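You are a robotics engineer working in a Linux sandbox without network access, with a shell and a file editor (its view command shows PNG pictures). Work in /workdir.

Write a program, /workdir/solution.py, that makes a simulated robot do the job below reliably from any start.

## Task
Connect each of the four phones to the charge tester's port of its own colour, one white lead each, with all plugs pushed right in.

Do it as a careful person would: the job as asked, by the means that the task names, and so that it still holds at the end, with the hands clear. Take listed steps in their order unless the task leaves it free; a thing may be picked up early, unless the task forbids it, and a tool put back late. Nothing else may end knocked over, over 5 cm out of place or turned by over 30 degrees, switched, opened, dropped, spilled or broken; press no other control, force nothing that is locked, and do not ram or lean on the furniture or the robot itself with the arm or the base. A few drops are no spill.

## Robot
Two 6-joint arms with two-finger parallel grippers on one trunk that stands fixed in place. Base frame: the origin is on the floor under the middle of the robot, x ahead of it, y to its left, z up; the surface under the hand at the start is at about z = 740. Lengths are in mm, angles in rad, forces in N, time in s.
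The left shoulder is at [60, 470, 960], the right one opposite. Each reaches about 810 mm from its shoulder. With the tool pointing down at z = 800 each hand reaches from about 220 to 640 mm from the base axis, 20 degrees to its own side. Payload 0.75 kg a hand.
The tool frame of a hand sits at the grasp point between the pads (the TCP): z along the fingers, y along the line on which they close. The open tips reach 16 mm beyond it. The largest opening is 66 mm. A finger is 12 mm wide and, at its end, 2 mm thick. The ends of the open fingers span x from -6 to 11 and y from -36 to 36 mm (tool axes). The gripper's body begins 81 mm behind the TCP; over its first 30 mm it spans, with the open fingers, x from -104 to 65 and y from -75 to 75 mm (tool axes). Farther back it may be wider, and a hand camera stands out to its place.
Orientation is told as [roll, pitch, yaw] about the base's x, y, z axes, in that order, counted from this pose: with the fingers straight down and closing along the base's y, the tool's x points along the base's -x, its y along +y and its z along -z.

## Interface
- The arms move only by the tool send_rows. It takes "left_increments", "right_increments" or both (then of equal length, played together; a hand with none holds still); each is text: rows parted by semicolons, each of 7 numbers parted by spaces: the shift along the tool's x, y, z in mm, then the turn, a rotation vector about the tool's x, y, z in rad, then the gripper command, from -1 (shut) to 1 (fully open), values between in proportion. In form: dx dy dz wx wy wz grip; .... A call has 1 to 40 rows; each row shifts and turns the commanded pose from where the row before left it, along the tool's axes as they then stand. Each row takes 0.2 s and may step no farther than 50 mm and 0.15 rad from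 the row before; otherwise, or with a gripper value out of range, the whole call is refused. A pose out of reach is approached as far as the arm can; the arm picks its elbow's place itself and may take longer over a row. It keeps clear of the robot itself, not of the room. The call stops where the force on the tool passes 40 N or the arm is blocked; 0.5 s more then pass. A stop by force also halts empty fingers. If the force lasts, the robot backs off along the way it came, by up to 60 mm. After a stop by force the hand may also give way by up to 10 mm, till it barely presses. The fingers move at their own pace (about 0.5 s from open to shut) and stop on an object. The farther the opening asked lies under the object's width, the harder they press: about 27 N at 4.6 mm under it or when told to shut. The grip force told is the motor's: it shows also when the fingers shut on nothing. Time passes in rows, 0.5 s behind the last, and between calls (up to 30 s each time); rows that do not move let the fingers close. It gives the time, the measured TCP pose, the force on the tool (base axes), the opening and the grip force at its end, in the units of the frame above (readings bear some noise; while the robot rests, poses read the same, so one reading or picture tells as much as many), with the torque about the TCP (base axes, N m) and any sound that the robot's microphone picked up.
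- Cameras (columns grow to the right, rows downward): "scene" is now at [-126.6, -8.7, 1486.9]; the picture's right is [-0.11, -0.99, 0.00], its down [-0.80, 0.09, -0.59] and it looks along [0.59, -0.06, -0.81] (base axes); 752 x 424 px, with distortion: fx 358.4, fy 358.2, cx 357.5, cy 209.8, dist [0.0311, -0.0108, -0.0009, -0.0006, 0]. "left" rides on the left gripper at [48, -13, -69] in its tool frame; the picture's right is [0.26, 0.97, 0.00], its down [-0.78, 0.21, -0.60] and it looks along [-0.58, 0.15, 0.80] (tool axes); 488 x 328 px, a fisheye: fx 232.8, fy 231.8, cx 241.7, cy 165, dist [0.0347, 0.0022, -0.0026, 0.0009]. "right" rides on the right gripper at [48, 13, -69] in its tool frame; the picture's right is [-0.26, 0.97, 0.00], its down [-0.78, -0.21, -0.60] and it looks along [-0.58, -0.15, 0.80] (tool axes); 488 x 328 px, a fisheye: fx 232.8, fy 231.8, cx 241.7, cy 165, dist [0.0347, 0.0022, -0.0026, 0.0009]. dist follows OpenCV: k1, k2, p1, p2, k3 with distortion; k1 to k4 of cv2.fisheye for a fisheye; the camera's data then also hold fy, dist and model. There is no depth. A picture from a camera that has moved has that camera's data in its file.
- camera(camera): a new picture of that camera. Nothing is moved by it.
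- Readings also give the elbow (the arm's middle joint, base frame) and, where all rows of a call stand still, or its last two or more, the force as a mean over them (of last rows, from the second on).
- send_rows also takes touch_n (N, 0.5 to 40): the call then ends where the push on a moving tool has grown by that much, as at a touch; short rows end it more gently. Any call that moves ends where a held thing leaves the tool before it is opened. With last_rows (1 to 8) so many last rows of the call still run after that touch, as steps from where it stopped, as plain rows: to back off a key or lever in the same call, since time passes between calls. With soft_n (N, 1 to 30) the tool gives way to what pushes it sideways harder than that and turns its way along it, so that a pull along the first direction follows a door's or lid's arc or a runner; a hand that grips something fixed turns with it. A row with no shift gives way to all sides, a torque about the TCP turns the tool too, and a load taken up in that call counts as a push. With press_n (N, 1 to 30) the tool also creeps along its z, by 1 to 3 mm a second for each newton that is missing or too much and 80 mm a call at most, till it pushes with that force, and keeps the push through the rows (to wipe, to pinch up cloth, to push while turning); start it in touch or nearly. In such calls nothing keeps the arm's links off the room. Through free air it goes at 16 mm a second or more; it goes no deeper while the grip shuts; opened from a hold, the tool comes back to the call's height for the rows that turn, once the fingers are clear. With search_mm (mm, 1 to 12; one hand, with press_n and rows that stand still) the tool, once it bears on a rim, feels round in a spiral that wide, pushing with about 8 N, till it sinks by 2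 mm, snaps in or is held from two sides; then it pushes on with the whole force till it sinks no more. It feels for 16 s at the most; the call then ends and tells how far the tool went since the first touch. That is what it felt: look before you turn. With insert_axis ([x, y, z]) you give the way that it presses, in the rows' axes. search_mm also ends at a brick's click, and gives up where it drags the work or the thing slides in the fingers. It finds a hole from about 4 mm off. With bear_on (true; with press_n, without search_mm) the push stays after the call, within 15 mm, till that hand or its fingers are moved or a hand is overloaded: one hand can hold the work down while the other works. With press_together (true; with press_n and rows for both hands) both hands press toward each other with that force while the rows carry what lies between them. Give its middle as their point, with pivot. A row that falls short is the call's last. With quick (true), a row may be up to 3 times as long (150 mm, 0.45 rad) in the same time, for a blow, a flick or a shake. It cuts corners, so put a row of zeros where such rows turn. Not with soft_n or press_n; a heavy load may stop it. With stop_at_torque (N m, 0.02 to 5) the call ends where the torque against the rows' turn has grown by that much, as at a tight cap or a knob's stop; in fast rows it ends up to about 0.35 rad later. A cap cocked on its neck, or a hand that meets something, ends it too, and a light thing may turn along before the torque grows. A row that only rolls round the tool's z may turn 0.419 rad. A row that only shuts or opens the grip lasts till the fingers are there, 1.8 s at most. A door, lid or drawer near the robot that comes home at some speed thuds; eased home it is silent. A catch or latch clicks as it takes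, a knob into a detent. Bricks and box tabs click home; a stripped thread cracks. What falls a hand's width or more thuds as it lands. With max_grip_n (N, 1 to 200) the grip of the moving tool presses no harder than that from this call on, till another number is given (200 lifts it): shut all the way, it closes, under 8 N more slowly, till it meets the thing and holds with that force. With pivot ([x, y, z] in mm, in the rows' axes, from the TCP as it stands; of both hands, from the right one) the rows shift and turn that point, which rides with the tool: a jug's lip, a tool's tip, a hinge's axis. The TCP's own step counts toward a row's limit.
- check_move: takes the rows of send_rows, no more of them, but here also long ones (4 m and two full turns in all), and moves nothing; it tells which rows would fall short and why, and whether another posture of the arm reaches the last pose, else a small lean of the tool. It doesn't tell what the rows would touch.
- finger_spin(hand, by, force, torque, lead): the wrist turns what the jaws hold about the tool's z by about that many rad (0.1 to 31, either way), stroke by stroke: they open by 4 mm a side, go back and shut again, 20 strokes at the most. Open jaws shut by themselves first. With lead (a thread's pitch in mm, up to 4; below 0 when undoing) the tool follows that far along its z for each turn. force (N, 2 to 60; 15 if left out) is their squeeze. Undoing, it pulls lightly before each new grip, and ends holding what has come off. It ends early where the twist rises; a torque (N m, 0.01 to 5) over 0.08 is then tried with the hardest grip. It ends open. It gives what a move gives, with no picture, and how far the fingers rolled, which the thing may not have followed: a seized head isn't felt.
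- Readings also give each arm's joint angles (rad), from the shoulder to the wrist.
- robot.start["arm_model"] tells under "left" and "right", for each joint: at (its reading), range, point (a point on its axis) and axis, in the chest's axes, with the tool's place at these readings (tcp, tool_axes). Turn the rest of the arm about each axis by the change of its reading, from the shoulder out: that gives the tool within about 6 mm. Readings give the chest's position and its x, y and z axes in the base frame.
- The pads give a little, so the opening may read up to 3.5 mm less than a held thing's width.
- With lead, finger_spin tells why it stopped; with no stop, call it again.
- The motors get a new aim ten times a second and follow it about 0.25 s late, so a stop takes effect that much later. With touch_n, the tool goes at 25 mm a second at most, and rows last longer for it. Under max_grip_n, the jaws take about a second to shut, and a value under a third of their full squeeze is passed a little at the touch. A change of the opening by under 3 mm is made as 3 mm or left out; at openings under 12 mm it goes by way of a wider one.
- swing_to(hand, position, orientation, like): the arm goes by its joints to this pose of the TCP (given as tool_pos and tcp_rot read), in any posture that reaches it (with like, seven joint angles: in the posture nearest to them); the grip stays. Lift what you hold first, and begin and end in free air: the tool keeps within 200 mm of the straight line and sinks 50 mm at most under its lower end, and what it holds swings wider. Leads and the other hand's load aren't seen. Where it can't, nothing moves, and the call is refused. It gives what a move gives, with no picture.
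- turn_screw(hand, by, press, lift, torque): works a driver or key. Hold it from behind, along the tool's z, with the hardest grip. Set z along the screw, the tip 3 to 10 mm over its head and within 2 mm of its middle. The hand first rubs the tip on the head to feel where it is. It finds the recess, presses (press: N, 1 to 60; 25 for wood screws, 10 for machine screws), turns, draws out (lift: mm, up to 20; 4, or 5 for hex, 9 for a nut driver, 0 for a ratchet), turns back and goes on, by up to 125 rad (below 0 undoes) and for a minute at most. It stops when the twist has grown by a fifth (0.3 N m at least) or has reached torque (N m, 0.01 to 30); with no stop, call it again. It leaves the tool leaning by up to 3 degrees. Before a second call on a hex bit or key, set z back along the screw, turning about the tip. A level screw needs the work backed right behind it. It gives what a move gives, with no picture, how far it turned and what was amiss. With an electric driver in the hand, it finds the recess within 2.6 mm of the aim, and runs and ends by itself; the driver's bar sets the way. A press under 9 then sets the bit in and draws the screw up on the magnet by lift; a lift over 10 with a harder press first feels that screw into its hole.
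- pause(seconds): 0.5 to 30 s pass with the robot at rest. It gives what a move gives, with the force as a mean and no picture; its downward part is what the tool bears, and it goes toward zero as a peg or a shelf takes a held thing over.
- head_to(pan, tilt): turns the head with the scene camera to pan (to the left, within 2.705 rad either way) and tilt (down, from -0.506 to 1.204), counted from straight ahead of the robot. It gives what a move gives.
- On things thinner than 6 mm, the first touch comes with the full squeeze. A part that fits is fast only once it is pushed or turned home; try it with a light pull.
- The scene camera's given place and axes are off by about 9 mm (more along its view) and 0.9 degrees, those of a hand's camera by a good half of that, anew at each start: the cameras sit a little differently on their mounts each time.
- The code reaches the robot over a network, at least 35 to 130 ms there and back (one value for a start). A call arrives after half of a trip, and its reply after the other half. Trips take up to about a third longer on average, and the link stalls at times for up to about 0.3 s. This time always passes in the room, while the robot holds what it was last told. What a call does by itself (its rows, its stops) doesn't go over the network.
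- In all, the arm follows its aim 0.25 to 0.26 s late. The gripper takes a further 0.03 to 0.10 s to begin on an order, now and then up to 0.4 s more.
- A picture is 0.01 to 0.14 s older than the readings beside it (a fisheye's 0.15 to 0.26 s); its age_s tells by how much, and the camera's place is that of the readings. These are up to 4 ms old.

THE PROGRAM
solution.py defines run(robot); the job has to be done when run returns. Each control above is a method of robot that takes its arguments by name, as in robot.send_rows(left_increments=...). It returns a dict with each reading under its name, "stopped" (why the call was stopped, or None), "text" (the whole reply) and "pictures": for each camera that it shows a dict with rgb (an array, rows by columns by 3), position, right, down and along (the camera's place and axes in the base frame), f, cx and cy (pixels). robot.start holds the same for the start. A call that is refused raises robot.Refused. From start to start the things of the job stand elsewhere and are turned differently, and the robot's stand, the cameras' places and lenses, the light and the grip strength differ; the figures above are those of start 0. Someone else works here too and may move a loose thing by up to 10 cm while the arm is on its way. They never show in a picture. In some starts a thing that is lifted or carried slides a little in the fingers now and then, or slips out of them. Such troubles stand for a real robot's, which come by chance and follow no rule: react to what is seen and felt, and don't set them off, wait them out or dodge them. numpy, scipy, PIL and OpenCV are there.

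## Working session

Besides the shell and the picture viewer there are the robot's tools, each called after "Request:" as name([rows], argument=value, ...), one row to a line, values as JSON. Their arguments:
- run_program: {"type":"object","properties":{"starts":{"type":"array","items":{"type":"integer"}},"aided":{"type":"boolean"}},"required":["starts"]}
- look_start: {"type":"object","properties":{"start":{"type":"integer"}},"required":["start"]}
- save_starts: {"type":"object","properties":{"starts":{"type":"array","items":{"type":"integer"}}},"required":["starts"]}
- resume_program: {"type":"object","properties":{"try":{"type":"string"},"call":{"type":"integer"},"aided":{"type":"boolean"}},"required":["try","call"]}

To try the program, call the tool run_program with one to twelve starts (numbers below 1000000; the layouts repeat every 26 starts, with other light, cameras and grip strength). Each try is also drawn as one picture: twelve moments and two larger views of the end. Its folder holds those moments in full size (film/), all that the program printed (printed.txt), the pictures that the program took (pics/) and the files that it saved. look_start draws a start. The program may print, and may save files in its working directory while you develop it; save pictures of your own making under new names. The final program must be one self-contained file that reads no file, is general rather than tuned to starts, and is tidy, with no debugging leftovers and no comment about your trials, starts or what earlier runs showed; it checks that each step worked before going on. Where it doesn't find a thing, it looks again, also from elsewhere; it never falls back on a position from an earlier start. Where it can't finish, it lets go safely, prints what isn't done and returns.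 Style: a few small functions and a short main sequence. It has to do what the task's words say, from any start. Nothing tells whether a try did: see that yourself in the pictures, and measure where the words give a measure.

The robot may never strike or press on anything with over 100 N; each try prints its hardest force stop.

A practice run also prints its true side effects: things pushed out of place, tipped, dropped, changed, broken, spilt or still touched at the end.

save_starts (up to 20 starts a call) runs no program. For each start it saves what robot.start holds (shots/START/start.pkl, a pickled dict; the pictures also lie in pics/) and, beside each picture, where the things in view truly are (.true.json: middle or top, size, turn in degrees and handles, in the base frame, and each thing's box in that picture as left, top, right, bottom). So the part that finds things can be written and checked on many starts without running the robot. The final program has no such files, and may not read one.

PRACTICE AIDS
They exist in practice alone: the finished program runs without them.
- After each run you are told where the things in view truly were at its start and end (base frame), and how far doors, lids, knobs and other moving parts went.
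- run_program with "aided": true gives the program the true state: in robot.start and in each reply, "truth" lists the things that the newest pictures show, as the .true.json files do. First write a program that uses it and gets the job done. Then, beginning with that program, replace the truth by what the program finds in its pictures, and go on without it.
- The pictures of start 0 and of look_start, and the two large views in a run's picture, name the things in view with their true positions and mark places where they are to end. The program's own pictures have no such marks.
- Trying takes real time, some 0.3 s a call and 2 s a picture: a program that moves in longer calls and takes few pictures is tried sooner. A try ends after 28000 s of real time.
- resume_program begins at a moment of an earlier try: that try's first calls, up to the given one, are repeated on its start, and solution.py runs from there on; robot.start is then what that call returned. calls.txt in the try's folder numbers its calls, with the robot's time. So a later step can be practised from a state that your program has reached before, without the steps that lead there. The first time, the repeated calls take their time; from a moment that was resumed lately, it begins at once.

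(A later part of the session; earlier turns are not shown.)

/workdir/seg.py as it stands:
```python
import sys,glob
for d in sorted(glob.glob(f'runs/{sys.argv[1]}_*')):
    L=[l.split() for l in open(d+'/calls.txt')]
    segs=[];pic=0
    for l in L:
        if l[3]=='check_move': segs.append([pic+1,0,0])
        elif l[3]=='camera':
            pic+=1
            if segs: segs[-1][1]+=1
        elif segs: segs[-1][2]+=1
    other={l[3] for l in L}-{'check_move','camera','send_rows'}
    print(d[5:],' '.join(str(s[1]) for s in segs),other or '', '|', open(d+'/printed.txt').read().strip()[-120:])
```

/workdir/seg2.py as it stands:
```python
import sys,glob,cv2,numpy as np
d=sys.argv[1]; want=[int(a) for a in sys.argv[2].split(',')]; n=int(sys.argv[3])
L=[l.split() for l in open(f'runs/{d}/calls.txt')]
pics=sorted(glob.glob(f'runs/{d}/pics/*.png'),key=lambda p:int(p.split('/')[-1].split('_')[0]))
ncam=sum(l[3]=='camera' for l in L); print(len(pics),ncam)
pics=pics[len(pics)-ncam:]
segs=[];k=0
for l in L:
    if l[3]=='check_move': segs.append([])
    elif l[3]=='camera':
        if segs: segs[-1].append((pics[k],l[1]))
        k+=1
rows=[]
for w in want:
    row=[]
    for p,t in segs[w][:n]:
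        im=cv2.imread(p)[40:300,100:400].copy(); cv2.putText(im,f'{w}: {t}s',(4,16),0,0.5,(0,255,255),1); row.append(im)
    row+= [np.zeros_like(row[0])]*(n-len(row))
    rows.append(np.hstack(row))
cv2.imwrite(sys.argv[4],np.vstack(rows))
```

```bash
cd /workdir && python seg.py 032; python seg.py 033; cmp solution.py runs/033_start3027/solution.py && cmp solution.py runs/031_start3002/solution.py && echo same; python - <<'E'
import glob,cv2,numpy as np
rows=[]
for d in sorted(glob.glob('runs/03[23]_*')):
    pics=sorted(glob.glob(d+'/pics/*.png'),key=lambda p:int(p.split('/')[-1].split('_')[0]))[-8:]
    row=[cv2.resize(cv2.imread(p)[20:120,175:315],None,fx=1.4,fy=1.3,interpolation=cv2.INTER_CUBIC) for p in pics]
    cv2.putText(row[0],d[-4:],(2,14),0,0.5,(0,255,255),1)
    rows.append(np.hstack(row))
cv2.imwrite('v/a.png',np.vstack(rows))
E
```

```text
032_start3014 7 11 11 11 11 11 11 7 11 7 11 1 1 1 1 1 1 1 1  | All four phones are connected.
032_start3015 11 7 11 7 11 11 11 15 7 11 11 1 1 1 1 1 1 1 1  | All four phones are connected.
032_start3016 7 11 11 11 11 11 11 11 11 1 1 1 1 1 1 1 1  | All four phones are connected.
032_start3017 11 11 11 11 11 11 11 13 1 1 1 1 1 1 1 1  | All four phones are connected.
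032_start3018 11 11 11 11 11 11 7 11 11 1 1 1 1 1 1 1 1  | All four phones are connected.
032_start3019 11 11 11 11 7 11 11 11 11 1 1 1 1 1 1 1 1  | All four phones are connected.
032_start3020 7 11 11 11 11 0 0 0 0 7 11 11 11 11 1 1 1 1 1 1 1 1  | All four phones are connected.
033_start3021 11 11 11 11 11 11 11 11 1 1 1 1 1 1 1 1  | All four phones are connected.
033_start3022 11 11 7 11 11 11 11 11 11 1 1 1 1 1 1 1 1  | All four phones are connected.
033_start3023 11 11 11 11 11 11 11 11 1 1 1 1 1 1 1 1  | All four phones are connected.
033_start3024 11 11 11 11 7 11 11 11 11 1 1 1 1 1 1 1 1  | All four phones are connected.
033_start3025 7 11 11 11 11 11 11 11 11 1 1 1 1 1 1 1 1  | All four phones are connected.
033_start3026 11 11 11 11 15 11 11 11 11 1 1 1 1 1 1 1 1  | All four phones are connected.
033_start3027 11 11 11 11 7 11 11 11 11 1 1 1 1 1 1 1 1  | All four phones are connected.
same
```

View /workdir/v/a.png

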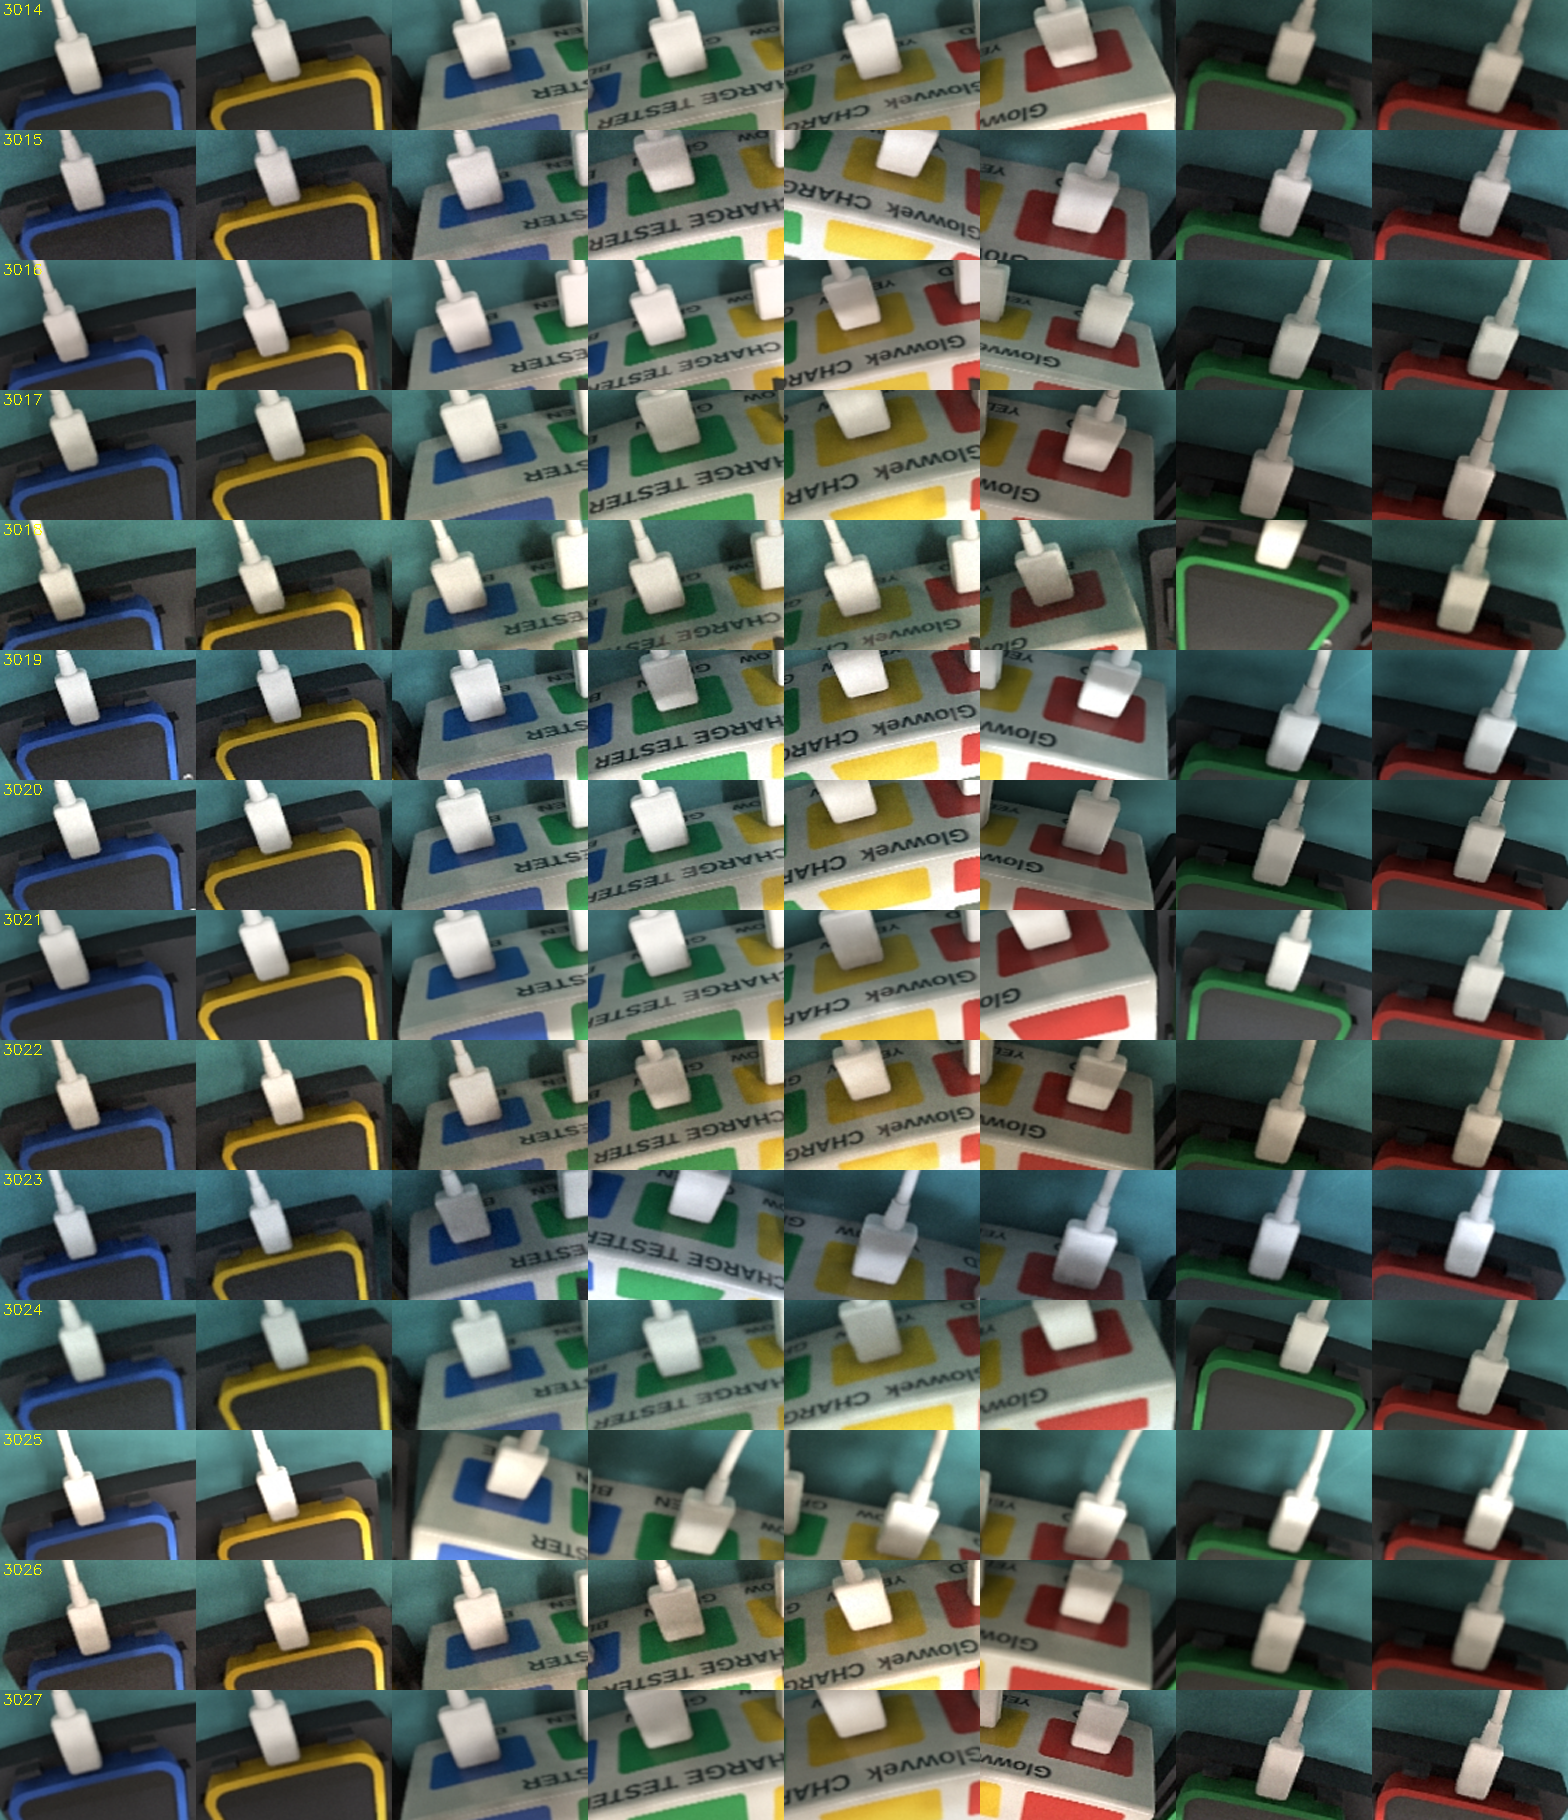

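```bash
cd /workdir && sed -i 's/\[40:300,100:400\]/[40:240,140:350]/' seg2.py && python seg2.py 032_start3015 7 9 v/b1.png; python seg2.py 032_start3017 7 9 v/b2.png; python seg2.py 033_start3026 4,5 9 v/b3.png; python -c "
import cv2,numpy as np
cv2.imwrite('v/b.png',np.vstack([cv2.imread(f'v/b{i}.png') for i in (1,2,3)]))"
```

```text
143 140
120 117
133 130
```

View /workdir/v/b.png

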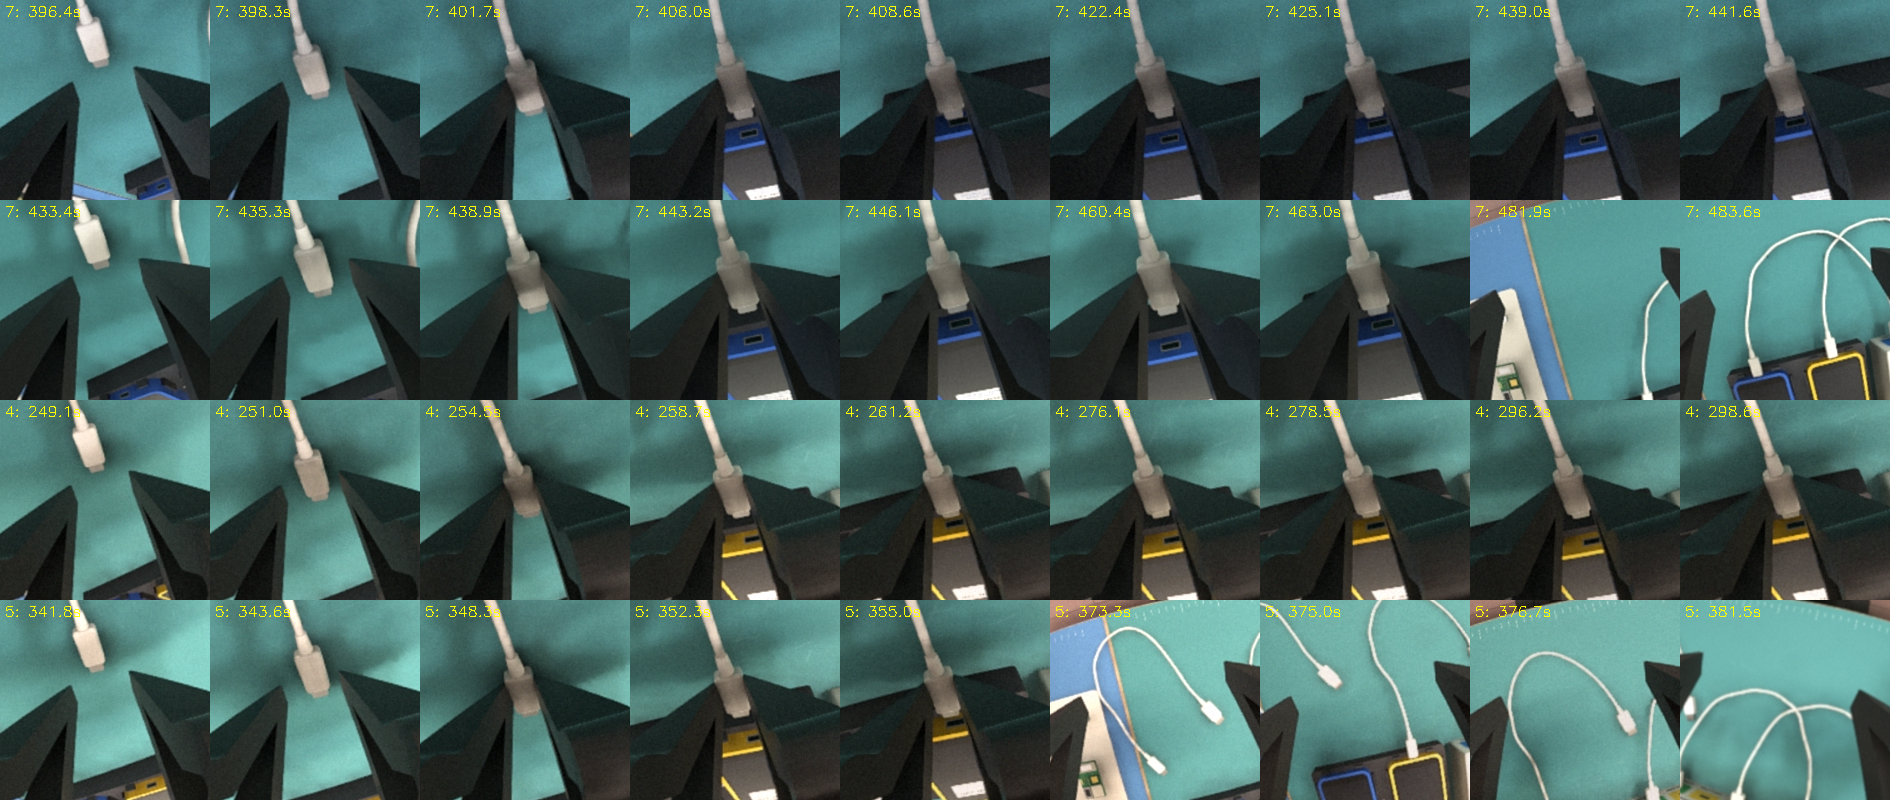

